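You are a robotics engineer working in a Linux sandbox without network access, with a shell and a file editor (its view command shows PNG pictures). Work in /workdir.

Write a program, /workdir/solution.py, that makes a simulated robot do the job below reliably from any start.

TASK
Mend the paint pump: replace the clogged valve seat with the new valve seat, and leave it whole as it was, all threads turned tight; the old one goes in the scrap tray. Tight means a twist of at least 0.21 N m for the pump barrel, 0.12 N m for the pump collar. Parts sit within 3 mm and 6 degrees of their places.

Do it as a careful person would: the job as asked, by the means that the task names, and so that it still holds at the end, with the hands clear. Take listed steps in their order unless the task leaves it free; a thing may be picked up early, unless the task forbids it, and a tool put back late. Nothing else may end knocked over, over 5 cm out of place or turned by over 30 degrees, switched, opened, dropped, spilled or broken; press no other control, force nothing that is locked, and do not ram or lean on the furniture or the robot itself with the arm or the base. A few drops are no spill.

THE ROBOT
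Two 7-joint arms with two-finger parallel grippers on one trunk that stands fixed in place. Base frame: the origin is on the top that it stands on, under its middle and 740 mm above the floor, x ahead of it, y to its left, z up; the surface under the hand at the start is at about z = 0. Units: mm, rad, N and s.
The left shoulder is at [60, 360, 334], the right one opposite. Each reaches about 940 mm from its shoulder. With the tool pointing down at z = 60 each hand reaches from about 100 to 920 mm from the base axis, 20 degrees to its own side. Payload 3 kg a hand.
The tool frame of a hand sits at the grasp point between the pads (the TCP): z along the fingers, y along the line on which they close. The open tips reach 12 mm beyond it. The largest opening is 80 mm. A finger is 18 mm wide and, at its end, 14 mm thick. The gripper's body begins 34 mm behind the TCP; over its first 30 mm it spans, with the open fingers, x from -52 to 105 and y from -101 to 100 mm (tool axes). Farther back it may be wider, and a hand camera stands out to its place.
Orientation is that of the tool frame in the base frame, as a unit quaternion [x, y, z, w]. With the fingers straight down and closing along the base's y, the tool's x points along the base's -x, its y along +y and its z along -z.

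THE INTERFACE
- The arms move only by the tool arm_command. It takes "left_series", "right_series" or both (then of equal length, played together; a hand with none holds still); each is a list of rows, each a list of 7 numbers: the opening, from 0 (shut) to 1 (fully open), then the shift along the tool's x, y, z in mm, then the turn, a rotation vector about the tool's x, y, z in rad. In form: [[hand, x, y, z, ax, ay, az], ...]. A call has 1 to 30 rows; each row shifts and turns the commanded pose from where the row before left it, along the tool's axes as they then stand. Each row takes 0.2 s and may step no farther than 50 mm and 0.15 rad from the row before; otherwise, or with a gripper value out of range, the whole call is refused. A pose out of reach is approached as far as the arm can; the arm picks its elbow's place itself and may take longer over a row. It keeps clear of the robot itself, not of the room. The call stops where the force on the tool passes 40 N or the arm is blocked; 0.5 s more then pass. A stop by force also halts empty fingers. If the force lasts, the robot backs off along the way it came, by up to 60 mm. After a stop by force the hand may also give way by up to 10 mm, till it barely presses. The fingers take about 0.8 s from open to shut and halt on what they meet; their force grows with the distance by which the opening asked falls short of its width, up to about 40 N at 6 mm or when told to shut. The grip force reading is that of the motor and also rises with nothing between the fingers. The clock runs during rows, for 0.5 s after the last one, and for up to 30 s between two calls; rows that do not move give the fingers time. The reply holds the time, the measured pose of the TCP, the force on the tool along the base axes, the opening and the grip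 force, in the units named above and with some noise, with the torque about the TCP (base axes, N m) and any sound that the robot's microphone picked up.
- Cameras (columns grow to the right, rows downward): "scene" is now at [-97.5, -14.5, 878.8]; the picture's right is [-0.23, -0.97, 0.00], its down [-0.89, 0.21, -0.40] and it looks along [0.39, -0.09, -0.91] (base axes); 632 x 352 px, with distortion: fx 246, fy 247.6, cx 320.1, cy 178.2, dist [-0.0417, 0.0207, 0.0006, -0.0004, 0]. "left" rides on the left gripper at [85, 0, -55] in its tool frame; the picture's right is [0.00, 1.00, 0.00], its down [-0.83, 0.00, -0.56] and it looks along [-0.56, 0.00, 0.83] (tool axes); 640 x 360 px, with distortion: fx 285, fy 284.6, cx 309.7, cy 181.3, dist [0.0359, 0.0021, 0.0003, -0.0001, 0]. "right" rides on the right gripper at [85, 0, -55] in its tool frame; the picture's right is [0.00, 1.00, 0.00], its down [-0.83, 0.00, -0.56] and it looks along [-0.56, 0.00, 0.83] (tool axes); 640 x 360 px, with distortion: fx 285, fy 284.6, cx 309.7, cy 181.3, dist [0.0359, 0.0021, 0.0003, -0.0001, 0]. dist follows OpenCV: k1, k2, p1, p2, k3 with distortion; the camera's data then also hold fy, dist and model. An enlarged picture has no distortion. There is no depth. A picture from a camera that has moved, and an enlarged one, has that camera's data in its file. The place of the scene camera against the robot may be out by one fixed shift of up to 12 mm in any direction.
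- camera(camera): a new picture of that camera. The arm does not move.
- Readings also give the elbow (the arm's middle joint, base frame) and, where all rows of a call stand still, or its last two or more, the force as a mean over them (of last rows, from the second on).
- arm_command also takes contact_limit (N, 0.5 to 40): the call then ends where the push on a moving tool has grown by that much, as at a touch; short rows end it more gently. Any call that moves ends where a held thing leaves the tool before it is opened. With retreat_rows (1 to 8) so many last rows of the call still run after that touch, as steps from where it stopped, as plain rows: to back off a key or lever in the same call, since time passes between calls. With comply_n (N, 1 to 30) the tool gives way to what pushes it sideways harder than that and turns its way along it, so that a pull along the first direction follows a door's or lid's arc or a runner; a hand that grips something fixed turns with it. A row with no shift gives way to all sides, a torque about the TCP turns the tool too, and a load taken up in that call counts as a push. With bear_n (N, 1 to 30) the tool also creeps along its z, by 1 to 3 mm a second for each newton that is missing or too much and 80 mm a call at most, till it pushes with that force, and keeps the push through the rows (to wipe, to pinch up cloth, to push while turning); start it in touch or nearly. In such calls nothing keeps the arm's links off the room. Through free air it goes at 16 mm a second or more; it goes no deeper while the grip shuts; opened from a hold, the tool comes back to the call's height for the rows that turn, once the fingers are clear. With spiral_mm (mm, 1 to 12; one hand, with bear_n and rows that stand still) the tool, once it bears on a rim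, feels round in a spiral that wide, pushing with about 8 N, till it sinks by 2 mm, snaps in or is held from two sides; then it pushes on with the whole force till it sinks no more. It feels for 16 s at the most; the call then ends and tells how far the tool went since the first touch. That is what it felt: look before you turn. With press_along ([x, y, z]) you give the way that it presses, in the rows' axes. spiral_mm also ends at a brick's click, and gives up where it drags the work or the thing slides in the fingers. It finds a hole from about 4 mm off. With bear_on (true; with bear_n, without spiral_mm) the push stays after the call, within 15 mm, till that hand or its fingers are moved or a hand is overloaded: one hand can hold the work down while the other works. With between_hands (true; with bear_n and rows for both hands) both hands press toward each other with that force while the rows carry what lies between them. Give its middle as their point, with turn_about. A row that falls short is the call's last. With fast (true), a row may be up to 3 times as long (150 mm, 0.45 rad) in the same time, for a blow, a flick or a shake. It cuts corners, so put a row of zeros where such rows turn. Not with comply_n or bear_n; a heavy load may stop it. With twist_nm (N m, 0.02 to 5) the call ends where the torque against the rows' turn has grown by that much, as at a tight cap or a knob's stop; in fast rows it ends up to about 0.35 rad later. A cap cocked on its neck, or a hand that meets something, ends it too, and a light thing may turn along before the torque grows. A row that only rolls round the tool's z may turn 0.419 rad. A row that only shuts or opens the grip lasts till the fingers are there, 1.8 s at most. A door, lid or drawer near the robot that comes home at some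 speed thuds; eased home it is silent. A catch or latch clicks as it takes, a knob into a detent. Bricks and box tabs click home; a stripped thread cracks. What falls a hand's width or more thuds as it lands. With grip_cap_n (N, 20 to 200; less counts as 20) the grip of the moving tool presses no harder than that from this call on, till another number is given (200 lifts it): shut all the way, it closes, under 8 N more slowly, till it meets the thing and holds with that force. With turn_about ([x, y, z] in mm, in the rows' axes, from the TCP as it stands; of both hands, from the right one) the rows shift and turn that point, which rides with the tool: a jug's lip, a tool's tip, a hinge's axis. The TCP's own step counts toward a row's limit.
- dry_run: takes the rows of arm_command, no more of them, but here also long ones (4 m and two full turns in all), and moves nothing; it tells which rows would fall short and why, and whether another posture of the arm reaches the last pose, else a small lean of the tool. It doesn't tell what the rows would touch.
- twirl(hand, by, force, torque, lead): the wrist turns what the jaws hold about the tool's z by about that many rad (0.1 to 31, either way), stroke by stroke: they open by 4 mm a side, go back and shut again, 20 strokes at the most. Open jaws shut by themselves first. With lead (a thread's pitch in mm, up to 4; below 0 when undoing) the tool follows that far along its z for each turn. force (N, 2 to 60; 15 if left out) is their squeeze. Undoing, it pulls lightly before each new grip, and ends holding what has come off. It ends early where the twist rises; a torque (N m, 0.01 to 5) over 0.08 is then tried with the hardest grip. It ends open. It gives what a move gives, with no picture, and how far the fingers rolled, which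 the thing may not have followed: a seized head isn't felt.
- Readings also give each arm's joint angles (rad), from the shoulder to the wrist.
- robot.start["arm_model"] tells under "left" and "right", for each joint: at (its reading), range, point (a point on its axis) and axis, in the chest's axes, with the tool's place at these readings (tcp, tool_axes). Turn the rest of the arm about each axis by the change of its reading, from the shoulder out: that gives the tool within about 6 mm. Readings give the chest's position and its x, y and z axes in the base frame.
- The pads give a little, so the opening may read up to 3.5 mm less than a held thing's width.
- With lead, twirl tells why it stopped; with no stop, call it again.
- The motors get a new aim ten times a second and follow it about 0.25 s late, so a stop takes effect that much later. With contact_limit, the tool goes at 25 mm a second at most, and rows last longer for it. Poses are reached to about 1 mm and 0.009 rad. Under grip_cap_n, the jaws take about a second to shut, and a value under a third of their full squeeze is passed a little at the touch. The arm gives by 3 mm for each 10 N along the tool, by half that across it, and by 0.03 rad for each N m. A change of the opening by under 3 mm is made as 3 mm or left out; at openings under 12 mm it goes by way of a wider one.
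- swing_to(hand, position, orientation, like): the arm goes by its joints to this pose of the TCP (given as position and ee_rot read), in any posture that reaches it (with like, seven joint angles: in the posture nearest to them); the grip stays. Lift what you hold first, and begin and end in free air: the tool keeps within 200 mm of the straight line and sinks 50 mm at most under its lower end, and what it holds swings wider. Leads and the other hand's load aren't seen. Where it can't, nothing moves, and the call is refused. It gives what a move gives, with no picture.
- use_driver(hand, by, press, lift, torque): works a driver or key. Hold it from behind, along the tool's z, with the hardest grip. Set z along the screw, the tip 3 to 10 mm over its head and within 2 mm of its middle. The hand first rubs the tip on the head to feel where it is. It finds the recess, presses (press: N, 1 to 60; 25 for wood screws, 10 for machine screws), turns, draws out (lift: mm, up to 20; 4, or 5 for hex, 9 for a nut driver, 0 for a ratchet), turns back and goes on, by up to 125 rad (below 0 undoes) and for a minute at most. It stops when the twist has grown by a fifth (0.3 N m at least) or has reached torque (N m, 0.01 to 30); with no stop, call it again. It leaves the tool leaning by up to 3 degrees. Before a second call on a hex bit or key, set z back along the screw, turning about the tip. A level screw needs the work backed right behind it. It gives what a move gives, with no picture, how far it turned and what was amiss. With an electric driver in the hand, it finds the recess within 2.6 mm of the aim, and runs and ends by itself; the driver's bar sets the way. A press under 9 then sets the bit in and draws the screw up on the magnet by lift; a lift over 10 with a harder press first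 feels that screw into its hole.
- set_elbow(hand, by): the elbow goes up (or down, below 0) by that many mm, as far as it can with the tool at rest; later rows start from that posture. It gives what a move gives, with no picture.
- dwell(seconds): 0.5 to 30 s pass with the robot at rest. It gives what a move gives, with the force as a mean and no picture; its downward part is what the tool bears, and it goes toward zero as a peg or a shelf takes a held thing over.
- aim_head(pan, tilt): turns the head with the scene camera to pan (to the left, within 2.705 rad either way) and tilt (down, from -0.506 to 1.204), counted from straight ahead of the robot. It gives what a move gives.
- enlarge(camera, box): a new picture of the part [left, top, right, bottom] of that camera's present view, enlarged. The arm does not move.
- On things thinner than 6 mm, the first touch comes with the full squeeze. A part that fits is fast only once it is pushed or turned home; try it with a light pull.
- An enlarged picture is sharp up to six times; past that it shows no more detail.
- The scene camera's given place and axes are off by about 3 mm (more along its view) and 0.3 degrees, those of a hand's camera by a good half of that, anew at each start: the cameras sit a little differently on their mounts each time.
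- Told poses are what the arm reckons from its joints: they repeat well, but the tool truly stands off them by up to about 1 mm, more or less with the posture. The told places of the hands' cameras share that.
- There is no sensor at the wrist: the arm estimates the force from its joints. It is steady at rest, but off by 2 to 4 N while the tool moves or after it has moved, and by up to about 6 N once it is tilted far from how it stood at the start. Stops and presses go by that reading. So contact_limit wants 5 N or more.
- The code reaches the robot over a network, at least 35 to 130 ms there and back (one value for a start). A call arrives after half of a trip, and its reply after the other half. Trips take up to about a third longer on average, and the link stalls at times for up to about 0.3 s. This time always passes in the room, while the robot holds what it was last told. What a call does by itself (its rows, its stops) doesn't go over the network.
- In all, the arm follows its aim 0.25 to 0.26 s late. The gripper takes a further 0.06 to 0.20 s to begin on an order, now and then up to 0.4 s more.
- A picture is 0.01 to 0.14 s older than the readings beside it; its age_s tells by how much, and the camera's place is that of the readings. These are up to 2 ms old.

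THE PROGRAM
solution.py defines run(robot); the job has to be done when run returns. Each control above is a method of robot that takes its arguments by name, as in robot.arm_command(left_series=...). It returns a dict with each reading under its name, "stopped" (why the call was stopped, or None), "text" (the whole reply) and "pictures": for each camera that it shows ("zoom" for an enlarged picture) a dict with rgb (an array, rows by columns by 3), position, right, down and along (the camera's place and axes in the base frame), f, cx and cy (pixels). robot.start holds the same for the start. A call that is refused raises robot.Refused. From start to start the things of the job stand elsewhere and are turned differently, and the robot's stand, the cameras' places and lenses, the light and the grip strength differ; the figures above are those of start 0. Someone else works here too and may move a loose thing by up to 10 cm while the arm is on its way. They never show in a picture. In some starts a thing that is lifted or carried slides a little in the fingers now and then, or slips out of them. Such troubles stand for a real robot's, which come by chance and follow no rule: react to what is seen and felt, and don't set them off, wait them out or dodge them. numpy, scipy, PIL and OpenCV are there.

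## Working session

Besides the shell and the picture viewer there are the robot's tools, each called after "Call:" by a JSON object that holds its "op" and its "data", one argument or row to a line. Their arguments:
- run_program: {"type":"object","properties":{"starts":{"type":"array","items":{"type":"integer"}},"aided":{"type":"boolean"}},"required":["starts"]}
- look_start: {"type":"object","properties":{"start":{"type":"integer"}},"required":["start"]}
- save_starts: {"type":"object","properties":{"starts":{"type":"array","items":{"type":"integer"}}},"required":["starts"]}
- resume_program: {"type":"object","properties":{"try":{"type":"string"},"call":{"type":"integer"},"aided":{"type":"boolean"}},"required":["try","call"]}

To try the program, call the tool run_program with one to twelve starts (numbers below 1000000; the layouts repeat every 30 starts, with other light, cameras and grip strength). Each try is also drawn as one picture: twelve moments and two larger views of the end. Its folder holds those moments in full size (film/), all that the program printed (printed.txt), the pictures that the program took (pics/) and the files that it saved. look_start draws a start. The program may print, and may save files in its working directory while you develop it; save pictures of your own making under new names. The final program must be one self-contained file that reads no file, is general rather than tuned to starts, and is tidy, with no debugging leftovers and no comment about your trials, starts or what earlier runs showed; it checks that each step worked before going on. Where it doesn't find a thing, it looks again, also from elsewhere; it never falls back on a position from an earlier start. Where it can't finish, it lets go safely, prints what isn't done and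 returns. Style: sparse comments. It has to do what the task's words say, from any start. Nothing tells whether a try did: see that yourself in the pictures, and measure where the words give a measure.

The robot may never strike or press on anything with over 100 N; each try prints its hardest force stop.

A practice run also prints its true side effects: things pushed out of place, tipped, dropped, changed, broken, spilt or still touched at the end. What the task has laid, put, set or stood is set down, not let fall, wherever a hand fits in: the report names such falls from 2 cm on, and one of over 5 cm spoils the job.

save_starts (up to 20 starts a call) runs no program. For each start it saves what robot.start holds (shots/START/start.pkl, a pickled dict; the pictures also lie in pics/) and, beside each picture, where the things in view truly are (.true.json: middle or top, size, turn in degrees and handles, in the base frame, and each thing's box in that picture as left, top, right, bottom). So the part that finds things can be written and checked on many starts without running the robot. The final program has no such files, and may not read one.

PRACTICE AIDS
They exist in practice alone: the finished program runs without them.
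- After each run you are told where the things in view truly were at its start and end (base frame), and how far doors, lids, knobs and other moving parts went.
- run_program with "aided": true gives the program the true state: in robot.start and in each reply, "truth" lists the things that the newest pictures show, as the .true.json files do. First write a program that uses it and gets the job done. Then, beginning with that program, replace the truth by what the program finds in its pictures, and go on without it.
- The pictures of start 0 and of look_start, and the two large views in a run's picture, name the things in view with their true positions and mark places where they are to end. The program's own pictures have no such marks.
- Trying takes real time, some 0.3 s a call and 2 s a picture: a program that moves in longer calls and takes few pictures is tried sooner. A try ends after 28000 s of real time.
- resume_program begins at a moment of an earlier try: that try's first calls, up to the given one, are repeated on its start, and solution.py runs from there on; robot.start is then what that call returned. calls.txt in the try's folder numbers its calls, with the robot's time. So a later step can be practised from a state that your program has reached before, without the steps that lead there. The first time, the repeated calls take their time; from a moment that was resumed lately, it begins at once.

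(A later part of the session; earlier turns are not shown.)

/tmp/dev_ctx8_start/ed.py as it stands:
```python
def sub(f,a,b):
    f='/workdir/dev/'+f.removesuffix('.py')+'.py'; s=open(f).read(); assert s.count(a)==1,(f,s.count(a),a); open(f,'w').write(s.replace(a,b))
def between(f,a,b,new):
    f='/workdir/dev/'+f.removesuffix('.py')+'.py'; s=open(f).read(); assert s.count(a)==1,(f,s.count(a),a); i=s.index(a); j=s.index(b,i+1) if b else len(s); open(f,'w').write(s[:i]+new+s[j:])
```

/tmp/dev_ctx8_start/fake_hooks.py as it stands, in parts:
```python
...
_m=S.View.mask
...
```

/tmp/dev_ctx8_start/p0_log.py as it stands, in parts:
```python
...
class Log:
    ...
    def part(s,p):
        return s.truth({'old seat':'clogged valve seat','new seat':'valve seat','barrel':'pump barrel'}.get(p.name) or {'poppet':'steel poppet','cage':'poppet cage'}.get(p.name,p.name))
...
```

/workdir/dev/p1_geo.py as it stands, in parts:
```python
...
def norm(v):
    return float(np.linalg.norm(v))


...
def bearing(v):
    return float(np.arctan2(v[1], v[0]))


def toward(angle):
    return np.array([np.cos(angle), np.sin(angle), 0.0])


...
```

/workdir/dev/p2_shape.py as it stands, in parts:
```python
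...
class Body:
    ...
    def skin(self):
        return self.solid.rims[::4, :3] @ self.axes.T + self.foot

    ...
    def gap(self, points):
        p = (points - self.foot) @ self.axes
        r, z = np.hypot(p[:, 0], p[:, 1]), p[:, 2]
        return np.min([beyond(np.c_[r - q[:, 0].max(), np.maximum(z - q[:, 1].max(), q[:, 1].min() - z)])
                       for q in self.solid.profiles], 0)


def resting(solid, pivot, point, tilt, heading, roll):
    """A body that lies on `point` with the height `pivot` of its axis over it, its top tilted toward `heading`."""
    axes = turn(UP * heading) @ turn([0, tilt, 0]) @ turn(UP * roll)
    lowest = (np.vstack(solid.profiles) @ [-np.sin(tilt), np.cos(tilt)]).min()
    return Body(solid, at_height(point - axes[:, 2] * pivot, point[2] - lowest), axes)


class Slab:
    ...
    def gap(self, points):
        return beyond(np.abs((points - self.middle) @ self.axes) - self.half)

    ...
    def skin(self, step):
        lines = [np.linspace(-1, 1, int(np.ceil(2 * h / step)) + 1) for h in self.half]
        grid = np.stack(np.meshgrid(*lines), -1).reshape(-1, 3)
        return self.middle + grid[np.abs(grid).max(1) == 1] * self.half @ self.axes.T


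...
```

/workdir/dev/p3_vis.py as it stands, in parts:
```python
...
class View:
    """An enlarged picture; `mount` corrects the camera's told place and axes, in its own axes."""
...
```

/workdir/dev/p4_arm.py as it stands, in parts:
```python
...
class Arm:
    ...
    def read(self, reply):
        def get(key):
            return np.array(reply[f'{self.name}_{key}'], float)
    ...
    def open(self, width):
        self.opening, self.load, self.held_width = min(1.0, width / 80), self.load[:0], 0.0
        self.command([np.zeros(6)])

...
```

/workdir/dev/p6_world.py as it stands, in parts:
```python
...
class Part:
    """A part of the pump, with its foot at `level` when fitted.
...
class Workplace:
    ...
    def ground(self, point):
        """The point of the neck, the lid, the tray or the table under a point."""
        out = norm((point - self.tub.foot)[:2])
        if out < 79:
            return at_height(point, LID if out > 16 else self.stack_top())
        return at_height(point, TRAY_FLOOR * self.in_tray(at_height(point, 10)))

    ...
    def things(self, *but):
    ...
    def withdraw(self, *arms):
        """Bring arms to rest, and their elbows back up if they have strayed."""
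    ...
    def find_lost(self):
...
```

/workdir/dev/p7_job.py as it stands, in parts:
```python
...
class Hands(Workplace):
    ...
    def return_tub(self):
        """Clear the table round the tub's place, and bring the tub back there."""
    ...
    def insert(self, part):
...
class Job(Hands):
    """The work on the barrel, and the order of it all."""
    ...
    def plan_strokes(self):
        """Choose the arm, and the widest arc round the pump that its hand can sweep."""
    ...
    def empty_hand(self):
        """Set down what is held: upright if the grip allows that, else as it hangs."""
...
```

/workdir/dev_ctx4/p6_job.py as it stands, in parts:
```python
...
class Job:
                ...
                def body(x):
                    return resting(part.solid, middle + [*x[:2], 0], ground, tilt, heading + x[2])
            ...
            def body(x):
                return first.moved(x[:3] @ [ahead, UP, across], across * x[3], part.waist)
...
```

```bash
cd /workdir; sed -n 430,840p dev/p7_job.py
```

```text
        if score < 0.4:
            raise Failed('the barrel is not on the tub')
        along = self.sight_yaw(view)
        self.nozzle += along
        return barrel.foot[2] - BOSS, along

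    def approach_barrel(self):
        self.travel(self.wrench, self.at_barrel())
        self.wrench.open(58)
        seen, _ = self.sight_barrel()
        if abs(seen - self.rise) > 1.5:
            self.rise = max(seen, 0)

    def wind(self, angle, press):
        """Grip the barrel and turn it, with the hand aimed `press` mm low so that the tub holds on the table.

        On the way the hand draws the tub toward its place.
        """
        arm = self.wrench
        way = self.orbit(self.at_barrel(self.rise, 0), -max(angle, 0))
        arm.go(self.at_barrel(self.rise), *way, step=20)
        arm.settle(way[-1], 0.6)
        before = arm.p
        if not 34 < arm.shut() < 46:
            raise Failed('the barrel is not between the fingers')
        give, draw = at_height(arm.p - before, 0), self.tub_place - self.tub.foot
        draw *= min(0.6, 0.4 * abs(angle)) * 6 / max(6, norm(draw))
        way = self.orbit(shifted(way[-1], -UP * press), angle, PITCH)
        LOG('   give', give[:2], 'draw', draw[:2])  # debug
        arm.go(*(shifted(pose, 2 * give + k * draw) for pose, k in zip(way, np.linspace(0, 1, len(way)))), step=3)

    def let_off(self, angle):
        """Let go after a turn, stand off and look; gives the angle by which the tub went along."""
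        arm = self.wrench
        LOG('   twist', arm.torque[2], arm.force)  # debug
        arm.open(58)
        self.set_tub(at_height(backed(arm.pose, -3), 0))
        way = self.orbit(arm.pose, -min(angle, 0))
        arm.go(*way, shifted(way[-1], 75 * toward(self.last)), self.at_barrel(), step=20)
        seen, along = self.sight_barrel()
        self.rise = np.clip(0.7 * (self.rise + PITCH * (angle - along) / TAU) + 0.3 * seen, 0, THREAD + 0.5)
        LOG('stroke', np.degrees([angle, along, self.yaw]).round(1), 'rise', round(self.rise, 2), round(seen, 2))  # debug
        return along

    def stroke(self, angle, press):
        self.wind(angle, press)
        return self.let_off(angle)

    def unscrew(self):
        """Undo the barrel, and keep hold of it."""
        arm, self.tight = self.wrench, False
        self.approach_barrel()
        stuck = self.rise < 1.5
        for _ in range(int(6 * TAU / self.span)):
            if stuck:
                stuck = self.stroke(0.45, 2.7) > 0.2
            elif self.rise + PITCH * self.span / TAU < THREAD + 0.4:
                stuck = self.stroke(self.span, 0.8) > 0.5
            else:
                self.clear_nozzle()
                self.wind(self.span, 0.5)
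                height, force = arm.p[2], arm.force[2]
                arm.nudge(UP * 3.5, 1.2)
                LOG('pull', arm.p[2] - height, arm.force[2] - force)  # debug
                if arm.p[2] - height > 2.2 and arm.force[2] - force > -6.5:
                    return
                arm.nudge(-UP * 3.5, 1.2)
                self.let_off(self.span)
        raise Failed('the barrel does not come off')

    def parking(self, arm, tilt=SIDEWAYS):
        """Where the barrel can stand, and the side to hold it from. A level hand has room only at the lid."""
        def fits(hand, foot, side, slant):
            poses = [side_grip(foot + UP * (UNDER_COLLAR + up), side, back, slant)
                     for up, back in ((150, 0), (0, 0), (15, 75), (150, 75))]
            room = hand.room(poses, hand.hull(58), self.obstacles(hand, self.barrel, self.head), 0.25)
            return room > (22 if tilt < 1.2 else 8)

        turns = np.radians([0, 20, -20, 40, -40, 60, -60, 90, -90, 130, -130])
        sides = turns + (self.last if arm is self.wrench else arm.pose[3])
        places = product(islice(self.bare_spots(85), 60), sides)
        if tilt > 1.3:
            places = [(foot, side) for side in sides for foot in [self.tub.at(LID) + 50 * toward(side)]
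                      if all(norm(p.body.middle() - foot) > 45 for p in self.parts if p.body and not p.fitted)]
        for foot, side in places:
            again = [side] if arm is self.wrench or tilt > 1.3 else self.last + turns
            if fits(arm, foot, side, tilt) and any(fits(self.wrench, foot, s, SIDEWAYS) for s in again):
                return foot, side
        raise NoRoom('there is no room to set the barrel down')

    def sight_pump(self):
        """The held pump as the hand's camera sees it, or None. Until it slides, little but the head shows."""
        LOG.tag = 'cap'  # debug
        known, across = Body(PUMP, self.load().foot, self.load().axes), self.hand.axes[:, 1]
        view, frame = self.hand.look(known.at(CAP), 40), np.array([np.cross(across, UP), UP, across])
        shifts, tries, found = grid((-3, 9.1, 1.5), (-12, 6.1, 1.5), (-2, 2.1, 2)), [], []
        for swing in np.arange(-0.6, 0.31, 0.04):
            body = known.moved([0, 0, 0], across * swing, UNDER_COLLAR)
            scores = view.match(body, shifts @ frame, 1.0) - 0.01 * np.abs(shifts[:, 0])
            tries.append((scores.max(), body.moved(shifts[scores.argmax()] @ frame)))
        for _, first in best_first(tries)[:4]:
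            def posed(x):
                return first.moved(x[:3] @ frame, across * x[3], UNDER_COLLAR)

            body = posed(fit(lambda x: [(view, posed(x))], [1, 2, 2, 0.04], (1.5, 1.2, 0.8, 0.5, 0.35)))
            found.append((view.match(body)[0], body))
        score, body = max(found, key=lambda t: t[0])
        LOG('   cap', (body.at(CAP) - known.at(CAP)) @ frame.T, round(score, 2), 'lean', round(np.degrees(lean(body.axes)), 1), LOG.truth('pump barrel', 'pump head'))  # debug
        return in_hand(body, self.hand.p, self.hand.axes) if score > 0.5 else None

    def follow_pump(self):
        """Correct the held barrel by how its head has moved in the hand; True if that is little."""
        arm, seen = self.hand, self.sight_pump()
        if seen is None:
            return False
        moved, self.cap = arm.axes @ (seen.at(CAP) - self.cap), seen.at(CAP)
        if norm(moved) > 4:
            self.held = Body(BARREL, seen.foot, seen.axes)
            return False
        ahead = toward(arm.pose[3])
        swing = np.cross(UP, ahead) * (moved @ ahead) / (CAP - UNDER_COLLAR)
        self.held = in_hand(self.load().moved(UP * moved[2], swing, UNDER_COLLAR), arm.p, arm.axes)
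        return True

    def park(self):
        arm, turned = self.hand, self.hand.pose[3]
        for _ in range(3):
            foot, side = self.parking(arm, upright_tilt(self.held))
            LOG('PLAN parking', foot.round(), np.degrees([side, upright_tilt(self.held)]).round())  # debug
            self.travel(arm, carry_pose(self.held, foot + UP * 45, side))
            if self.follow_pump():
                break
        self.set_loose_barrel(self.touch_down(foot, side, upright_tilt(self.held)))
        self.nozzle = side + np.pi if self.nozzle is None else self.nozzle + side - turned
        self.hand = None
        arm.open(58)
        arm.go(backed(arm.pose, 80), step=15)
        LOG.tag = 'parked'  # debug
        self.sight_parked(self.look(arm, self.barrel.body.at(80), 85))

    def take_off_barrel(self):
        arm = self.wrench
        self.parking(arm)
        self.unscrew()
        self.set_loose_barrel(Body(BARREL, at_height(self.tub.foot, arm.p[2] - UNDER_COLLAR - 1.3)))
        self.cap = in_hand(self.barrel.body, arm.p, arm.axes).at(CAP)
        self.lift(arm, [self.barrel, self.head], UP * (222 - self.barrel.body.foot[2]))
        self.park()

    def barrel_grips(self):
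        """Sides and tilts for the loose barrel: best is a grip that stands it up, with the nozzle coming right."""
        body = self.barrel.body
        if body.upright():
            wanted = self.last + (self.nozzle or 0) - self.first_nozzle - self.yaw
            return [(wanted + turned, SIDEWAYS) for turned in sorted(wrap(SIDES), key=abs)]
        heading = bearing(body.axes[:, 2])
        return [*product([heading + np.pi], (SIDEWAYS - lean(body.axes), -0.3, 0)), *product([heading], (0, 0.3, -0.3)),
                (heading + np.pi, 0.3)]

    def take_barrel(self, arms):
        """Pick the loose barrel up; False if none of the arms can."""
        body = self.barrel.body
        for (side, tilt), arm in product(self.barrel_grips(), arms):
            pose = side_grip(body.at(UNDER_COLLAR), side, 0, tilt)
            ways = [backed(pose, 80), backed(pose, 40), pose]
            obstacles = self.obstacles(arm, self.barrel, self.head) + self.spout()
            if arm.room(ways, arm.hull(58), obstacles) > 4 and self.reach(arm, ways[0]):
                break
        else:
            return False
        LOG('PLAN barrel', arm.name[0], np.degrees([side, tilt]).round())  # debug
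        arm.open(58)
        LOG.tag = 'parked'  # debug
        self.sight_parked(self.look(arm, body.at(80), 85))
        pose = side_grip(self.barrel.body.at(UNDER_COLLAR), side, 0, tilt)
        arm.go(backed(pose, 50), pose, step=15)
        arm.settle(pose, 0.6)
        if abs(arm.shut() - self.barrel.width) > 3:
            raise Failed('the barrel is not between the fingers')
        self.hand, self.held = arm, in_hand(self.barrel.body, arm.p, arm.axes)
        self.cap = (body.upright() and self.sight_pump() or self.held).at(CAP)
        self.lift(arm, [self.barrel, self.head], UP * 40)
        return True

    def barrel_waits(self):
        return self.barrel.body.upright() and self.barrel.body.foot[2] < 60

    def move_barrel(self):
        """Stand the loose barrel on a free patch of the table."""
        for _ in range(4):
            if not self.take_barrel(self.arms):
                break
            self.empty_hand()
            if self.barrel.body is None:
                self.sight_parked(self.search(self.barrel))
            if self.barrel_waits():
                return
        self.make_room(self.barrel)
        raise Failed('the barrel cannot be stood on the table')

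    def put_on_barrel(self):
        arm = self.wrench
        self.travel(arm, self.at_barrel())
        LOG.tag = 'stack'  # debug
        view = self.look(arm, self.tub.at(165), 70)
        self.sight_tub(view, 12)
        self.sight_yaw(view)
        if not self.take_barrel([arm]):
            self.move_barrel()
            if not self.take_barrel([arm]):
                raise Failed('the barrel cannot be brought to the tub')
        turned = arm.pose[3]
        for aside in (0, 1, -1, 1j, -1j):
            aim = self.tub.foot + 1.8 * turn(UP * self.last) @ [aside.real, aside.imag, 0]
            self.travel(arm, carry_pose(self.held, aim + UP * 228, self.last))
            if not self.follow_pump():
                raise Failed('the barrel has shifted in the fingers')
            arm.go(carry_pose(self.held, aim + UP * 208, self.last), step=8)
            arm.settle(carry_pose(self.held, aim + UP * 208, self.last), 0.4, self.held.foot)
            # Once the cage is inside, a step in the bore may need a push to get past it.
            for height, push in ((177, 5), (164, 5), (148, 25)):
                pose = carry_pose(self.held, aim + UP * height, self.last)
                if arm.move(pose, step=4, contact_limit=7) and arm.move(pose, step=2, contact_limit=push):
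                    break
                arm.settle(pose, 0.4, self.held.foot)
            else:
                self.rise = THREAD + self.lower(BOSS + THREAD, 9, 6)
                LOG('barrel set on', self.rise)  # debug
                if self.rise < THREAD + 2:
                    break
            arm.nudge(UP * (228 - self.load().foot[2]), 6)
        else:
            raise Failed('the barrel does not go over the parts')
        self.hand, self.nozzle = None, self.nozzle + self.last - turned
        self.fit_in(self.barrel, self.head)
        arm.go(*self.orbit(shifted(arm.pose, -UP), -self.span, PITCH))
        self.let_off(-self.span)

    def tighten(self):
        """Turn the barrel till the tub goes along although it is pressed down: that takes twice the twist asked."""
        self.approach_barrel()
        followed = 0.0
        for _ in range(int(5 * TAU / self.span) + 18):
            angle = np.clip((self.rise - 1.1) * TAU / PITCH, 0.3, self.span)
            along = -self.stroke(-angle, 1.7)
            followed = (followed + along) * (along > 0.03 * angle)
            if followed > max(0.05, 0.15 * angle):
                self.tight = self.rise < 1.8
                break
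        if not self.tight:
            self.take_off_barrel()
            raise Failed('the barrel does not screw home')

    def turn_tub_back(self):
        """Only the tightening way leaves the thread tight, so the tub may have to go all round."""
        self.approach_barrel()
        for _ in range(int(2 * TAU / self.span) + 4):
            self.stroke(-min(self.yaw % TAU, self.span), 0.4)
            if abs(self.yaw) < 0.2:
                return
        raise Failed('the tub does not turn back')

    def turn_head(self, angle):
        top = self.head.body.at(HEAD.height + 1)
        for arm, side in product(sorted(self.arms, key=lambda a: a is not self.wrench), self.nozzle + SIDES[::12]):
            poses = [pose_at(top, side + k * angle) for k in np.linspace(0, 1, 2 + int(abs(angle) / 0.14))]
            if (arm.room(poses, arm.hull(52), self.obstacles(arm, self.head)) > 8
                    and self.reach(arm, backed(poses[0], 40))):
                arm.open(52)
                arm.go(poses[0], step=10)
                arm.settle(poses[0])
                arm.shut()
                arm.go(*poses[1:])
                arm.open(52)
                arm.go(backed(poses[-1], 40))
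                self.nozzle += angle
                return
        raise Failed('the head cannot be reached')

    def clear_nozzle(self):
        """Turn the nozzle away if it points at the hand on the barrel."""
        apart = wrap(self.nozzle - self.last)
        if abs(apart) < 1.35:
            self.turn_head(np.copysign(1.7, apart) - apart)
            self.approach_barrel()

    def straighten_head(self):
        for _ in range(5):
            askew = self.sight_nozzle()
            if abs(askew) < 0.045:
                return
            self.turn_head(-np.clip(askew, -1.6, 1.6))
        raise Failed('the nozzle does not point as it did')

    def mend(self):
        """Do whatever is still to be done."""
        inner = (self.new, self.poppet, self.cage, self.spring)
        self.plan_strokes()
        if self.barrel.fitted and not all(part.fitted for part in inner):
            self.take_off_barrel()
        if not self.barrel.fitted and not self.barrel_waits():
            self.move_barrel()
        if not self.barrel.fitted and self.tub_lifted and norm(self.tub.foot - self.tub_place) > 12:
            self.return_tub()
        for part in (self.cage, self.poppet):
            if part.fitted and self.old.fitted:
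                self.set_aside(part)
        if not self.scrapped():
            self.scrap(self.old)
        for part in inner:
            if not part.fitted:
                self.insert(part)
        if not self.barrel.fitted:
            self.put_on_barrel()
        if not self.tight:
            self.tighten()
        if abs(self.yaw) > 0.4:
            self.turn_tub_back()
        self.straighten_head()
        self.withdraw(*self.arms)

    def scrapped(self):
        return bool(self.old.body) and self.in_tray(self.old.body.middle())

    def back_off(self):
        """Take the hands out of the work, with whatever is still between the fingers."""
        reply = self.robot.dwell(seconds=1.5)
        for arm in self.arms:
            arm.read(reply)
            if arm is self.hand:
                for part in self.carried:
                    part.last_seen = arm.p
                if arm.width > 8:
                    arm.held_width, foot = arm.width, self.load().foot
                    over_neck = norm((foot - self.tub.foot)[:2]) < 40
                    arm.nudge(UP * max(20, over_neck * (222 - foot[2])), 8, contact_limit=20)
                    continue
                self.hand = None
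            if not arm.opening:
                arm.open(arm.width + 18)
            if arm.p[2] < 330:
                arm.nudge(-85 * arm.axes[:, 2], 10, contact_limit=20)
                arm.nudge(UP * max(330 - arm.p[2], 1), 10, contact_limit=20)

    def lay_down_barrel(self):
        """Lay the held barrel where, and so that, the next grip can stand it up."""
        arm = self.hand
        for spot, side in product(islice(self.bare_spots(130), 0, 60, 4), SIDES[::2]):
            pose = carry_pose(self.held, spot, side, 0.0)
            body = in_room(self.held, pose[:3], tool_down(side))
            grip = side_grip(body.at(UNDER_COLLAR), bearing(body.axes[:, 2]) + np.pi, 0, SIDEWAYS - np.pi / 2)
            if (all(hand.room([backed(p, 80), p], hand.hull(58), self.obstacles(hand)) > 5
                    for hand, p in ((arm, pose), (self.wrench, grip))) and self.reach(arm, backed(pose, 40))):
                return self.land(spot, side, 0.0)
        raise Failed('there is no room to lay the barrel down')

    def empty_hand(self):
        """Set down what is held: upright if the grip allows that, else as it hangs."""
        if self.hand is None:
            return
        upright = upright_tilt(self.held)
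        tilt = np.clip(upright, -0.45, 0.72)
        if self.barrel in self.carried:
            with suppress(NoRoom):
                if 0.8 < upright < 1.8:
                    return self.park()
            self.lay_down_barrel()
        elif abs(tilt - upright) > 0.35:
            self.land(*self.carry(self.table_spots(), 40, 0.0))
        else:
            self.land(*self.carry(self.lid_spots() + self.table_spots(), 40, tilt))
        for part in self.carried:
            part.forget()

    def undone(self):
        left = [('the old seat is not in the scrap tray', not self.scrapped()),
                ('the new seat is not fitted', not self.new.fitted),
                ('the pump is not whole', not all(p.fitted for p in self.parts if p not in (self.old, self.new))),
                ('the threads are not known to be tight', not self.tight)]
        return [words for words, so in left if so]

    def run(self):
        troubles = []
        while len(troubles) < 10 and max(map(troubles.count, troubles), default=0) < 4:
            try:
                if troubles:
                    self.back_off()
                if self.painted is None:
                    self.survey()
                    self.find_furniture()
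                else:
                    self.spot_tub(TUB)
                    self.find_furniture()
                    self.empty_hand()
                    self.take_stock()
                self.find_lost()
                self.mend()
                print('Done: the new seat is fitted, the threads are tight and the old seat is in the tray.')
                return
            except Exception as trouble:
                troubles.append(str(trouble))
                LOG('TROUBLE', trouble, LOG.where())  # debug
        for step in (self.back_off, self.empty_hand, lambda: self.withdraw(*self.arms)):
            with suppress(Exception):
                step()
        print('Not done:', '; '.join([troubles[-1], *self.undone()]))


def run(robot):
    Job(robot).run()
```

```bash
cd /workdir; ls dev; cat dev/fake.py; echo ------; cat dev/fake_hooks.py; echo ------; cat dev/fuzz.py; echo -----; cat dev/fuzzp.py
```

```text
a1.py
a1base.py
a2.py
build.py
ds.py
e1.py
e10.py
e11.py
e2.py
e3.py
e4.py
e5.py
e6.py
e7.py
e8.py
e9.py
ed.py
fake.py
fake_hooks.py
fuzz.py
fuzzp.py
kin.py
last.sh
lf.sh
lg.sh
lib0.py
mont.py
p0_log.py
p1_geo.py
p2_shape.py
p3_vis.py
p4_arm.py
p5_find.py
p6_world.py
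p7_job.py
st.sh
tight.py
vt.py
x1.py
x2.py
x20.py
x30.py
x31.py
"""Kinematic stand-in with stubbed vision, to catch crashes and planning failures. usage: fake.py starts..."""
import pickle,json,sys,numpy as np,time,importlib.util,os,traceback
from scipy.spatial.transform import Rotation as Rot
from multiprocessing import Pool
spec=importlib.util.spec_from_file_location('sol','/workdir/solution.py'); S=importlib.util.module_from_spec(spec); spec.loader.exec_module(S)
class Fake:
    class Refused(Exception): pass
    def __init__(s,n):
        s.start=pickle.load(open(f'/workdir/shots/{n}/start.pkl','rb')); s.T={t['name']:t for c in ('left','right','scene') for t in json.load(open(f'/workdir/shots/{n}/pics/000_{c}.true.json'))['things']}
        s.r=dict(s.start); s.r['text']=''; s.n=0; s.A={}; s.A={k:S.Arm(s,k) for k in ('left','right')}; s.rise=0; s.w={}; s.yaw=0; s.home=False
    def arm_command(s,**kw):
        for side in ('left','right'):
          if side+'_series' not in kw: continue
          rows=kw[side+'_series']; a=s.A[side]; assert len(rows)<=30
          p,R,q=a.p,a.axes,a.joints; s0=a.pose[3]
          for w in rows:
            assert np.linalg.norm(w[1:4])<=50 and np.linalg.norm(w[4:])<=.15,w
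            p=p+R@np.array(w[1:4]); R=R@Rot.from_rotvec(w[4:]).as_matrix()
            s.r.update({side+'_position':p.tolist(),side+'_ee_rot':Rot.from_matrix(R).as_quat().tolist()}); a.read(s.r)
            q2=a.solve(a.pose,q,0)
            if q2 is None: print('no ik',side,a.pose)
            else: q=q2
            if not w[0] and s.w.get(side)==38 and S.norm((p-s.job.tub.foot)[:2])<8 and p[2]<228: r=s.rise+S.wrap(a.pose[3]-s0)*3/S.TAU; s.yaw+=min(r,0)*S.TAU/3 if not (s.home and r>0) else r*S.TAU/3; s.home|=r<-1e-3; s.rise=0 if s.home else float(np.clip(r,0,9.5))
            s0=a.pose[3]
          if rows[-1][0]: s.w.pop(side,0)
          elif side not in s.w: s.w[side]=min((S.norm(t.body.at(np.mean(t.band))-p),t.width) for t in s.job.parts if t.body)[1]
          s.r.update({side+'_grip_width':s.w.get(side,rows[-1][0]*80),side+'_joint angles':q.tolist()}); a.read(s.r)
        s.n+=1; s.r['time_s']+=.2*len(rows)+.6
        return dict(s.r)
    def pic(s,camera):
        p=dict(s.start['pictures'][camera])
        if camera in s.A:
            a=s.A[camera]; L=a.camera.frame; p.update(position=a.p+a.axes@L.eye,right=a.axes@L.axes[:,0],down=a.axes@L.axes[:,1],along=a.axes@L.axes[:,2])
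        return p
    def camera(s,camera): return dict(pictures={camera:s.pic(camera)})
    def enlarge(s,camera,box): return dict(pictures={'zoom':s.pic(camera)})
    def dry_run(s,**kw): assert all(len(v)<=30 for v in kw.values()); return dict(text='every row is in reach')
    def swing_to(s,hand,position,orientation,like): s.r[hand+'_joint angles']=like; s.A[hand].read(s.r); return dict(s.r)
    def aim_head(s,**kw): return dict(s.r)
    def dwell(s,**kw): s.r['time_s']+=.6; return dict(s.r)
def one(n):
    os.makedirs(f'/tmp/fake/{n}',exist_ok=True); os.chdir(f'/tmp/fake/{n}')
    for f in ('log.txt','shots.pkl'):
        if os.path.exists(f): os.remove(f)
    f=Fake(n); t=time.time(); T=f.T
    S.LOG.shot=lambda *a:None
    S.find_tub=lambda v:S.at_height((T.get('paint tub') or T['pump barrel'])['centre'],0)
    hl=np.radians(T['leaflet']['yaw']+90); S.find_leaflet=lambda v:(S.at_height(T['leaflet']['centre'],0)-96.5*S.toward(hl),hl)
    tr=T.get('pump scrap') or T['scrap tray']; S.find_tray=lambda v:(S.at_height(tr.get('centre') or tr['top'],0),np.radians(tr['yaw']))
    S.nozzle_heading=lambda v,h:getattr(f.job,'nozzle',None) or -np.pi/2
    S.fit=lambda scene,spread,r=0:(list(scene(np.zeros(len(spread)))),np.zeros(len(spread)))[1]
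    S.View.match=lambda v,b,shifts=np.zeros((1,3)),slack=0:.8-.001*np.linalg.norm(shifts,axis=1)-.01*abs(np.sin(S.lean(b.axes)))
    S.Job.likeness=lambda j,v,p,b:.8
    exec(open('/workdir/dev/fake_hooks.py').read(),dict(S=S,f=f,T=T,np=np))
    _i=S.Job.__init__; S.Job.__init__=lambda j,r:(_i(j,r),setattr(f,'job',j))[0]
    try: S.run(f); out='ok'
    except Exception as e: out='ERR '+' | '.join(l.strip() for l in traceback.format_exc().split('\n')[-12:] if l.strip() and not set(l.strip())<=set('~^'))[-200:]
    return f"{n} {out} calls {f.n} sim {f.r['time_s']:.0f} cpu {time.time()-t:.0f} "+' '.join(' '.join(l[12:].split()).replace('.','').replace('[0 0 0]','')[:150] for l in open('log.txt') if 'PLAN' in l or 'TROUBLE' in l)
if __name__=='__main__':
    with Pool(min(os.cpu_count(),10),maxtasksperchild=1) as P:
        for o in P.imap(one,map(int,sys.argv[1:])): print(o,flush=True)
------
def search(j,part):
    c=T['valve seat']['centre'] if 'valve seat' in T else [88,-7,0]; part.body=S.Body(part.solid,S.at_height(c,0)); part.fitted=False
    j.inspect(part.body.middle(),32,part)
S.Job.search=search
S.on_axis=lambda v,b,r,p:(b.moved(S.UP*(f.rise if b.solid is S.BARREL else 0)),.8)
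S.lid_turn=lambda a,b:f.yaw
S.Job.lower=lambda j,level,past,force:(j.hand.nudge(S.UP*(level-j.load().foot[2])),0)[1]
S.Job.bare_spots0=S.Job.bare_spots
class Bare:
    rgb=None
    def sample(s,im,p): return np.full((len(p),3),100.)
    def sees(s,p): return np.ones(len(p),bool)
def bs(j,m): j.bare=Bare(); return j.bare_spots0(m)
S.Job.bare_spots=bs
_m=S.View.mask
S.View.mask=lambda v,c:np.ones(v.rgb.shape[:2],np.float32) if c is S.RED else _m(v,c)
S.Arm.centre_fingers=lambda a:None
S.nozzle_heading=lambda v,h:getattr(f.job,'nozzle',None) or -np.pi/2+f.yaw+(0.1 if f.job.tight and not hasattr(f,'once') and not setattr(f,'once',1) else 0)
------
"""Planner fuzz: one loose part at a random place/pose -> insert. usage: fuzz.py mode seed0 n   (mode: up | any)"""
import sys,os,time,traceback,numpy as np
sys.path.insert(0,'/workdir/dev')
import fake; from fake import S,Fake
from multiprocessing import Pool
def setup(n,rng):
    f=Fake(n); T=f.T; S.LOG.shot=lambda *a:None
    S.fit=lambda scene,spread,r=0:np.zeros(len(spread))
    S.View.match=lambda v,b,shifts=np.zeros((1,3)),slack=0:.8-.001*np.linalg.norm(shifts,axis=1)-.01*abs(np.sin(S.lean(b.axes)))
    S.Job.likeness=lambda j,v,p,b:.8
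    exec(open('/workdir/dev/fake_hooks.py').read(),dict(S=S,f=f,T=T,np=np))
    S.place=lambda v,b,r:(b.moved([*rng.normal(0,.4,2),0]) if b.solid is not S.TUB else b,.8)
    j=f.job=S.Job(f); j.withdraw(*j.arms) if 0 else 0
    j.set_tub(S.at_height((T.get('paint tub') or T['pump barrel'])['centre'],0)); j.tub_place=j.tub.foot
    j.bounds.append(S.Slab([(400,2000),(-2000,2000),(0,2000)],j.tub.foot))
    hl=np.radians(T['leaflet']['yaw']+90); j.leaflet=S.leaflet_slabs(S.at_height(T['leaflet']['centre'],0)-96.5*S.toward(hl),hl)
    tr=T.get('pump scrap') or T['scrap tray']; j.tray=(S.at_height(tr.get('centre') or tr['top'],0),np.radians(tr['yaw']))
    j.nozzle=j.first_nozzle=-np.pi/2
    j.withdraw(*j.arms)
    j.new.body=S.Body(S.SEAT,S.at_height(T['valve seat']['centre'] if 'valve seat' in T else [88,-7,0],0))
    j.plan_strokes(); foot,_=j.parking(j.wrench); j.barrel.fitted=j.head.fitted=False; j.set_loose_barrel(S.Body(S.BARREL,foot))
    for p in j.parts[2:]: p.fitted=False
    a=rng.uniform(0,6.3); j.cage.body=S.Body(S.CAGE,j.tub.at(124)+54*S.toward(a)); j.spring.body=S.Body(S.SPRING,j.cage.body.at(27))
    j.poppet.body=S.Body(S.POPPET,j.tub.at(124)+54*S.toward(a+2.4)); j.old.body=S.Body(S.SEAT,S.at_height(j.tray[0],4))
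    cmd=f.arm_command
    def noisy(**kw):
        for k in kw:
            if k.endswith('_series') and np.abs(np.array(kw[k])[:,1:]).sum()>1e-6 and np.linalg.norm(kw[k][-1][1:4])<48:
                kw[k]=[list(r) for r in kw[k]]; kw[k][-1][1:4]=list(np.array(kw[k][-1][1:4])+rng.normal(0,.35,3))
        return cmd(**kw)
    f.arm_command=noisy
    def shut(arm):
        arm.opening=0.0; w=max(arm.width-14.5,9); f.w[arm.name]=w; arm.command([np.zeros(6)]); return w
    S.Arm.shut=shut
    def lower(j,level,past,force):
        j.hand.nudge(S.UP*(level-j.load().skin()[:,2].min())); return 0
    S.Job.lower=lower
    def rel(j,body,way,_r=S.Job.release):
        p=j.carried[0]; _r(j,body,way); f.last=(p,p.body)
    S.Job.release=rel
    def search(j,part):
        b=f.last[1]; t=min(part.tilts,key=lambda t:abs(t-S.lean(b.axes))); piv=np.mean(part.mark)
        part.body=S.resting(part.solid,piv,j.ground(b.at(piv)),t,S.bearing(b.axes[:,2])); j.withdraw(*j.arms)
    S.Job.search=search
    return f,j
def one(a):
    mode,seed=a; rng=np.random.default_rng(seed); n=seed%20
    os.makedirs(f'/tmp/fuzz/{seed}',exist_ok=True); os.chdir(f'/tmp/fuzz/{seed}'); open('log.txt','w').close(); t=time.time()
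    if mode=='s2': n=2
    f,j=setup(n,rng); part=j.new if mode!='any' else [j.new,j.poppet,j.cage,j.spring][seed//20%4]
    for p in (j.new,j.poppet,j.cage,j.spring):
        if p is part: break
        j.fit_in(p)
    if part is j.cage: j.spring.body=S.Body(S.SPRING,j.cage.body.foot)
    c=j.new.body.foot if part is j.new and mode!='any' else j.tub.foot; part.body=None
    while True:
        p=c+rng.uniform(0,100 if mode=='up' else 260)*S.toward(rng.uniform(0,6.3)); 
        if mode=='s2': p=np.array([107,-32,0.]); break
        p=j.ground(p); r=S.norm((p-j.tub.foot)[:2])
        if p[0]>40 and (min(o.gap((p+S.UP*(12 if p[2]<60 else 24))[None])[0] for o in j.things() if p[2]<60 or o is not j.tub)>16) and (38<r<68 or r>95): break
    tilt=rng.choice(part.tilts) if mode=='any' else 0
    part.body=S.resting(part.solid,np.mean(part.mark),p,tilt,rng.uniform(0,6.3))
    head=f'{seed} L{n} {part.name[:3]} {p.round()} t{np.degrees(tilt):.0f}'
    open('log.txt','w').close()
    try:
        out=''
        for k in range(4):
            try:
                if k: j.withdraw(*j.arms); j.empty_hand(); j.find_lost(); j.plan_strokes()
                j.insert(part); out+='ok'; break
            except S.Failed as e: out+='('+str(e)[-22:]+') '
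        else: out='FAIL '+out
    except Exception as e: out='ERR '+' | '.join(l.strip() for l in traceback.format_exc().split('\n')[-8:] if l.strip() and not set(l.strip())<=set('~^'))[-300:]
    return f"{head} {out} cpu {time.time()-t:.0f} "+' '.join(' '.join(l[16:].split()).replace('.','') for l in open('log.txt') if 'PLAN' in l or 'WHY' in l)
if __name__=='__main__':
    m,s0,n=sys.argv[1],int(sys.argv[2]),int(sys.argv[3])
    with Pool(2,maxtasksperchild=1) as P:
        for o in P.imap(one,[(m,s) for s in range(s0,s0+n)]): print(o,flush=True)
-----
"""pump fuzz: swing | lie  seed0 n"""
import sys; sys.path.insert(0,'/workdir/dev')
from fuzz import *
def one(a):
    mode,seed=a; rng=np.random.default_rng(seed); n=seed%20
    os.makedirs(f'/tmp/fuzz/{seed}',exist_ok=True); os.chdir(f'/tmp/fuzz/{seed}'); t=time.time()
    f,j=setup(n,rng); j.fit_in(j.new,j.poppet,j.cage,j.spring); open('log.txt','w').close()
    def shut(arm):
        arm.opening=0.0; f.w[arm.name]=38; arm.command([np.zeros(6)]); return 38
    S.Arm.shut=shut; S.Job.sight_pump=lambda j:S.Body(S.PUMP,j.held.foot,j.held.axes)
    def search(j,part):
        b=f.last[1]; part.body=S.resting(S.BARREL,118,j.ground(b.at(118)),np.pi/2,S.bearing(b.axes[:,2])); j.withdraw(*j.arms)
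        class V: pass
        return None
    S.Job.search=search
    def sp(j,v): j.set_loose_barrel(j.barrel.body)
    S.Job.sight_parked=sp
    head=f'{seed} L{n}'; out=''
    try:
        if mode=='swing':
            j.take_barrel([j.wrench]); arm=j.hand; j.travel(arm,S.carry_pose(j.held,j.tub.at(228),j.last))
            j.held=S.Body(S.BARREL,np.array([-72.,0,-1]),np.array([[0,0,1.],[0,1,0],[-1,0,0]])); j.cap=j.held.at(S.CAP)
            arm.load=S.Body(S.PUMP,j.held.foot,j.held.axes).skin(); head+=f' t{np.degrees(S.upright_tilt(j.held)):.0f}'
            j.park(); j.move_barrel(); out='ok'
        else:
            j.barrel.body=j.head.body=None
            while True:
                p=j.tub.foot+rng.uniform(90,260)*S.toward(rng.uniform(-.6,2.6)); b=S.resting(S.BARREL,60,p,np.pi/2,rng.uniform(0,6.3))
                if min(o.gap(S.Body(S.PUMP,b.foot,b.axes).skin()).min() for o in j.things())>3: break
            j.set_loose_barrel(b); head+=f' {(p-j.tub.foot)[:2].round()} h{np.degrees(S.bearing(b.axes[:,2])):.0f}'
            for k in range(3):
                try:
                    if k: j.withdraw(*j.arms); j.empty_hand(); j.find_lost()
                    j.move_barrel(); out+='ok'; break
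                except S.Failed as e: out+='('+str(e)[-22:]+') '
            else: out='FAIL '+out
    except S.Failed as e: out='FAIL '+str(e)
    except Exception as e: out='ERR '+' | '.join(l.strip() for l in traceback.format_exc().split('\n')[-8:] if l.strip() and not set(l.strip())<=set('~^'))[-300:]
    return f"{head} {out} cpu {time.time()-t:.0f} "+' '.join(' '.join(l[12:].split()).replace('.','') for l in open('log.txt') if 'PLAN' in l)
if __name__=='__main__':
    m,s0,n=sys.argv[1],int(sys.argv[2]),int(sys.argv[3])
    with Pool(2,maxtasksperchild=1) as P:
        for o in P.imap(one,[(m,s) for s in range(s0,s0+n)]): print(o,flush=True)
```

```bash
cd /workdir; cat dev/x30.py; echo ------; cat dev/p0_log.py; cat dev/build.py; cat dev/lg.sh; cat dev/lf.sh; cat /tmp/v6.py; cat dev/ds.py
```

```text
# practice only: lets parts fall, to exercise the recovery
class Inject:
    P_SMALL, P_SWING, P_PUMP, MOST = 0.45, 0.3, 0.0, 3
    def __init__(s, robot):
        s.rng = np.random.default_rng(int(abs(sum(robot.start['left_position']) + sum(robot.start['right_position'])) * 10) + 1)
        s.left, s.kind, s.count, s.swings = None, None, 0, 0

def run(robot):
    job, inj = Job(robot), Inject(robot)
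    lift, command = Job.lift, Arm.command
    def lift2(j, arm, parts, way):
        inj.left, u = None, inj.rng.uniform()
        if parts[0] is j.barrel:
            inj.kind = 'drop' if u < inj.P_PUMP and inj.count < inj.MOST else 'swing' if u > 1 - inj.P_SWING and not inj.swings else None
        else:
            inj.kind = 'drop' if u < inj.P_SMALL and inj.count < inj.MOST and parts[0].name not in inj.__dict__ else None
        if inj.kind: inj.left = int(inj.rng.integers(5, 24)); inj.name = parts[0].name
        lift(j, arm, parts, way)
    def command2(arm, rows, **options):
        if inj.left is not None and job.hand is arm and arm.held_width:
            if options: inj.left = None
            elif inj.left >= len(rows) - 1: inj.left = max(inj.left - len(rows), 0)
            else:
                k, inj.left = inj.left, None
                wide = (arm.width + (14 if inj.kind == 'drop' else 4.2)) / 80
                rows = list(rows[:k + 3]) + [np.zeros(6)] * max(0, k + 3 - len(rows)) if inj.kind == 'drop' else rows
                series = [[wide if k <= i < k + (3 if inj.kind == 'drop' else 2) else 0.0, *map(float, r)] for i, r in enumerate(rows)][:30]
                arm.read(arm.robot.arm_command(**{arm.name + '_series': series}))
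                LOG('INJECT', inj.kind, inj.name, arm.p.round())
                if inj.kind == 'drop': inj.count += 1; inj.__dict__[inj.name] = 1
                else: inj.swings += 1
                rows = [np.zeros(6)]
        return command(arm, rows, **options)
    Job.lift, Arm.command = lift2, command2
    def stop(j):
        print('barrel set on; stopping here'); raise SystemExit
    Job.tighten = stop
    with suppress(SystemExit):
        job.run()
    print([' '.join(l.split()[1:])[:60] for l in open('log.txt') if 'INJECT' in l or 'TROUBLE' in l])
------
import pickle, time
np.set_printoptions(precision=2, suppress=True, linewidth=200)
class Log:
    def __init__(s): s.shots=[]; s.tag=''; s.T={}; s.t=0; s.job=None
    def __call__(s,*a):
        with open('log.txt','a') as f: print(f'{s.t:6.1f}',*a,file=f)
    def note(s,r):
        s.t=r.get('time_s',s.t)
        for o in r.get('truth') or []: s.T[o['name']]=o
    def step(s,a,r,n,opt):
        s.note(r)
        extra=[l[:140] for l in r['text'].split('\n') if not l.startswith(('left_','right_','chest','head pan','time_s','left joints','right joints'))]
        s(f"    . {a.name[0]} n={n} p={a.p.round(1)} s={np.degrees(a.pose[3:]).round(1)} w={a.width} f={a.force} tz={a.torque[2]} q3={a.joints[2]:.2f}",opt or '',extra or '')
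    def shot(s,cam,r):
        s.note(r); p=dict(r['pictures']['zoom']); p['png']=cv2.imencode('.jpg',p.pop('rgb'),[1,97])[1]
        d=dict(tag=s.tag,cam=cam,pic=p,truth=r.get('truth'),t=s.t,read={k:v for k,v in r.items() if k.startswith(cam)})
        s.shots.append(1)
        with open('shots.pkl','ab') as f: pickle.dump(d,f)
        s(f'    shot {len(s.shots)-1} {cam} {s.tag}')
    def truth(s,*names):
        return [(n,s.T[n]['centre'],s.T[n].get('yaw'),s.T[n].get('tilt')) for n in names if n in s.T and 'centre' in s.T[n]]
    def part(s,p):
        return s.truth({'old seat':'clogged valve seat','new seat':'valve seat','barrel':'pump barrel'}.get(p.name) or {'poppet':'steel poppet','cage':'poppet cage'}.get(p.name,p.name))
    def where(s):
        import traceback,sys
        return [f'{f.name}:{f.lineno}' for f in traceback.extract_tb(sys.exc_info()[2])][1:]
LOG=Log()


# usage: build.py [final] [extra files...] -> solution.py
import sys,os,re
a=sys.argv[1:]; final=a[:1]==['final']; a=a[final:]
names=['p1_geo']+([] if final else ['p0_log'])+['p2_shape','p3_vis','p4_arm','p5_find','p6_world','p7_job']
s=''.join(open(f'/workdir/dev/{n}.py').read() for n in names+a if os.path.exists(f'/workdir/dev/{n}.py'))
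if final: s='\n'.join(l for l in s.split('\n') if not l.rstrip().endswith('# debug')).rstrip()+'\n'; assert 'LOG' not in s
compile(s,'s','exec'); open('/workdir/solution.py','w').write(s); print(len(s.split('\n')),'lines')
#!/bin/bash
# lg.sh run [from-pattern] [lines]  (no arm steps)
grep -v " \. [lr] n=" /workdir/runs/$1/log.txt | grep -v " shot " | sed 's/np.float64//g; s/  */ /g; s/pump //g; s/paint //g; s/\.0\b//g' | sed -n "/${2:-.}/,\$p" | head -${3:-400} | cut -c1-${W:-170}
#!/bin/bash
# lf.sh run t0 t1 (all lines in a time span)
awk -v a=$2 -v b=$3 '$1+0>=a && $1+0<=b' /workdir/runs/$1/log.txt | sed 's/np.float64//g; s/  */ /g; s/pump //g; s/paint //g; s/\.0\b//g' | cut -c1-${W:-190}
exec(open('/workdir/dev/ds.py').read())
from multiprocessing import Pool
def job(run):
    w,T,S=world(run); out=[]
    for nm in sys.argv[1:]:
        part=getattr(w,nm); t=T.get(NAMES[nm])
        if not t: continue
        c=np.array(t['centre'],float)
        if (nm=='spring' and t['tilt']<20): continue
        for k,s,v in S:
            if s['tag'].startswith('close') and s['tag']!='close '+NAMES[nm]: continue
            vis=v.sees(c+disc(8,3)).mean()>.9; hit=False
            for i,pt in enumerate(islice(w.patches(v,part),6)):
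                h=w.hint; t0=time.time(); sc,b=part.guesses(v,pt,(20+part.solid.height)/3.5)[0]
                near=[p for p,n in NAMES.items() if n in T and norm(np.array(T[n]['centre'])-b.middle())<(15 if p==nm else 30)]
                good=nm in near
                if not(good and hit): out.append((nm,run[9:],k,s['tag'][:5],i,round(float(h),2),round(float(sc),2),good,near,round(np.degrees(lean(b.axes))),t['tilt'],b.middle().round(),round(v.scale(pt),1),round(time.time()-t0,1)))
                hit|=good
            if vis and not hit: out.append((nm,run[9:],k,s['tag'][:5],-1,0,0,True,'MISSED',round(v.scale(c),1)))
    return out
R=sum(Pool(2).map(job,RUNS,1),[]); pickle.dump(R,open('/tmp/v6.pkl','wb'))
for nm in sys.argv[1:]:
    G=sorted([r for r in R if r[0]==nm and r[7]],key=lambda r:r[6]); B=sorted([r for r in R if r[0]==nm and not r[7]],key=lambda r:-r[6])
    print(nm,len(G),'true pct',np.percentile([r[6] for r in G],[5,25,50,75]),'false',len(B),'over .3:',sum(r[6]>.3 for r in B),'of them not a part',sum(r[6]>.3 and not r[8] for r in B))
    for r in G[:6]+[g for g in G[6:] if g[4]>=0 and g[3]=='close' and abs(g[9]-g[10])>15]: print('   T',*r[1:7],*r[8:])
    for r in B[:5]+[b for b in B[5:] if b[3]=='close'][:3]: print('   F',*r[1:7],*r[8:])
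# offline harness for run 037
import types
exec(open('/workdir/dev/vt.py').read()); exec(open('/workdir/dev/p6_world.py').read())
class LOG:
    tag=''
    def __new__(c,*a): pass
NAMES={'spring':'spring','poppet':'steel poppet','cage':'poppet cage','old':'clogged valve seat','new':'valve seat'}
def world(run):
    st=pickle.load(open(f'/workdir/runs/{run}/state.pkl','rb')); g=globals(); A,C=g['Arm'],g['Camera']
    g['Arm']=lambda r,n:types.SimpleNamespace(base=np.array([60,360 if n=='left' else -360,0.])); g['Camera']=lambda r,n:None
    w=Workplace(None); g['Arm'],g['Camera']=A,C
    for p in w.parts: p.forget()
    w.tub=Body(TUB,st['tub']); w.tray=st['tray']; w.leaflet=[Slab(*s) for s in st['leaflet']]; w.set_loose_barrel(Body(BARREL,st['barrel'])); w.nozzle=st['nozzle']
    M=mounts(run); out=[]
    for k,s in enumerate(shots(run)):
        if s['tag'] in('tile','lidtile','ring') or s['tag'].startswith('close'):
            v=View(s['pic'],M[s['cam']],st['balance'][s['cam']]); v.blockers=w.things()
            if s['cam']!='scene': p,Ax=toolof(v,0,s['cam']); v.blockers+=fingers(43,p,Ax)
            out.append((k,s,v))
    return w,st['T'],out
RUNS=[os.path.basename(r) for r in sorted(glob.glob('/workdir/runs/037_*'))]
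```

```bash
cd /workdir; python3 - <<'E'
exec(open('dev/ed.py').read())
import re
def rep(f,a,b):
    s=open(f).read(); assert a in s,(f,a); open(f,'w').write(s.replace(a,b))
rep('dev/fake.py','S.Job.likeness=lambda j,v,p,b:.8','S.Part.likeness=lambda p,v,b:.8')
rep('dev/fuzz.py','S.Job.likeness=lambda j,v,p,b:.8','S.Part.likeness=lambda p,v,b:.8')
rep('dev/fake_hooks.py','S.View.mask=lambda v,c:np.ones(v.rgb.shape[:2],np.float32) if c is S.RED else _m(v,c)','S.View.mask=lambda v,*c:np.ones(v.rgb.shape[:2],np.float32) if c==(S.RED,) else _m(v,*c)')
rep('dev/fuzz.py','t,S.bearing(b.axes[:,2])); j.withdraw','t,S.bearing(b.axes[:,2]),0); j.withdraw')
rep('dev/fuzz.py','p,tilt,rng.uniform(0,6.3))','p,tilt,rng.uniform(0,6.3),0)')
rep('dev/fuzzp.py','S.bearing(b.axes[:,2])); j.withdraw','S.bearing(b.axes[:,2]),0); j.withdraw')
rep('dev/fuzzp.py','np.pi/2,rng.uniform(0,6.3))','np.pi/2,rng.uniform(0,6.3),0)')
E
cat dev/ed.py; python3 dev/build.py; OMP_NUM_THREADS=1 timeout 500 python3 dev/fake.py 0 1; cat /tmp/v6.out
```

```text
def sub(f,a,b):
    f='/workdir/dev/'+f.removesuffix('.py')+'.py'; s=open(f).read(); assert s.count(a)==1,(f,s.count(a),a); open(f,'w').write(s.replace(a,b))
def between(f,a,b,new):
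    f='/workdir/dev/'+f.removesuffix('.py')+'.py'; s=open(f).read(); assert s.count(a)==1,(f,s.count(a),a); i=s.index(a); j=s.index(b,i+1) if b else len(s); open(f,'w').write(s[:i]+new+s[j:])
2174 lines
0 ok calls 238 sim 601 cpu 39 strokes l [ 80 150] parking [350 270 0] [60 65] cag l [60 0 0] pop l [60 0 0] old l [60 0 0] new l [105 0 0] pop l [60 0 0] cag l [60 0 0] barrel l [60 65]
Done: the new seat is fitted, the threads are tight and the old seat is in the tray.
Done: the new seat is fitted, the threads are tight and the old seat is in the tray.
1 ok calls 240 sim 605 cpu 48 strokes l [ 70 150] parking [290 210 0] [50 65] cag l [45 0 0] pop l [45 0 0] old l [30 0 0] new l [165 -26 -26] pop l  cag l  barrel l [50 65]
```

```bash
cd /workdir; python3 - <<'E'
exec(open('dev/ed.py').read())
sub('fuzz',"""                if k: j.withdraw(*j.arms); j.empty_hand(); j.find_lost(); j.plan_strokes()
                j.insert(part); out+='ok'; break""","""                if k: j.withdraw(*j.arms); j.empty_hand(); j.find_lost(); j.plan_strokes()
                if j.tub_lifted and S.norm(j.tub.foot-j.tub_place)>12: j.return_tub()
                for p in (j.new,j.poppet,j.cage,j.spring):
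                    if not p.fitted: j.insert(p)
                    if p is part: break
                out+='ok'; break""")
sub('fuzz',"for k in range(4):","for k in range(5):")
between('fuzz',"    while True:","    head=f","""    while True:
        p=c+rng.uniform(*{'up':(0,100),'near':(80,125)}.get(mode,(0,260)))*S.toward(rng.uniform(0,6.3))
        p=j.ground(p); r=S.norm((p-j.tub.foot)[:2])
        tilt=rng.choice(part.tilts) if mode!='up' else 0
        b=S.resting(part.solid,np.mean(part.mark),p,tilt,rng.uniform(0,6.3),0)
        if p[0]>40 and min(o.gap(b.skin()+S.UP*.5).min() for o in j.things())>0.2 and (30<r<70 or r>79): break
    part.body=b
""")
sub('fuzz',"part=j.new if mode!='any' else","part=j.new if mode=='up' else")
sub('fuzz',"c=j.new.body.foot if part is j.new and mode!='any' else","c=j.new.body.foot if mode=='up' else")
sub('fuzz',"    if mode=='s2': n=2\n","")
sub('fuzz',"{p.round()} t{","{(p-j.tub.foot)[:2].round()} r{r:.0f} t{")
sub('fuzz',"seed//20%4]","seed//5%4]")
E
cat /tmp/v6.out; (OMP_NUM_THREADS=1 nohup sh -c 'python3 dev/fuzz.py near 0 40 > /tmp/fz_near.out 2>&1; python3 dev/fuzz.py any 100 60 > /tmp/fz_any.out 2>&1' >/dev/null 2>&1 &) ; sleep 5; echo started
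```

```text
started
```

```bash
cd /workdir; sleep 20; python3 dev/build.py x30
```

```text
2216 lines
```

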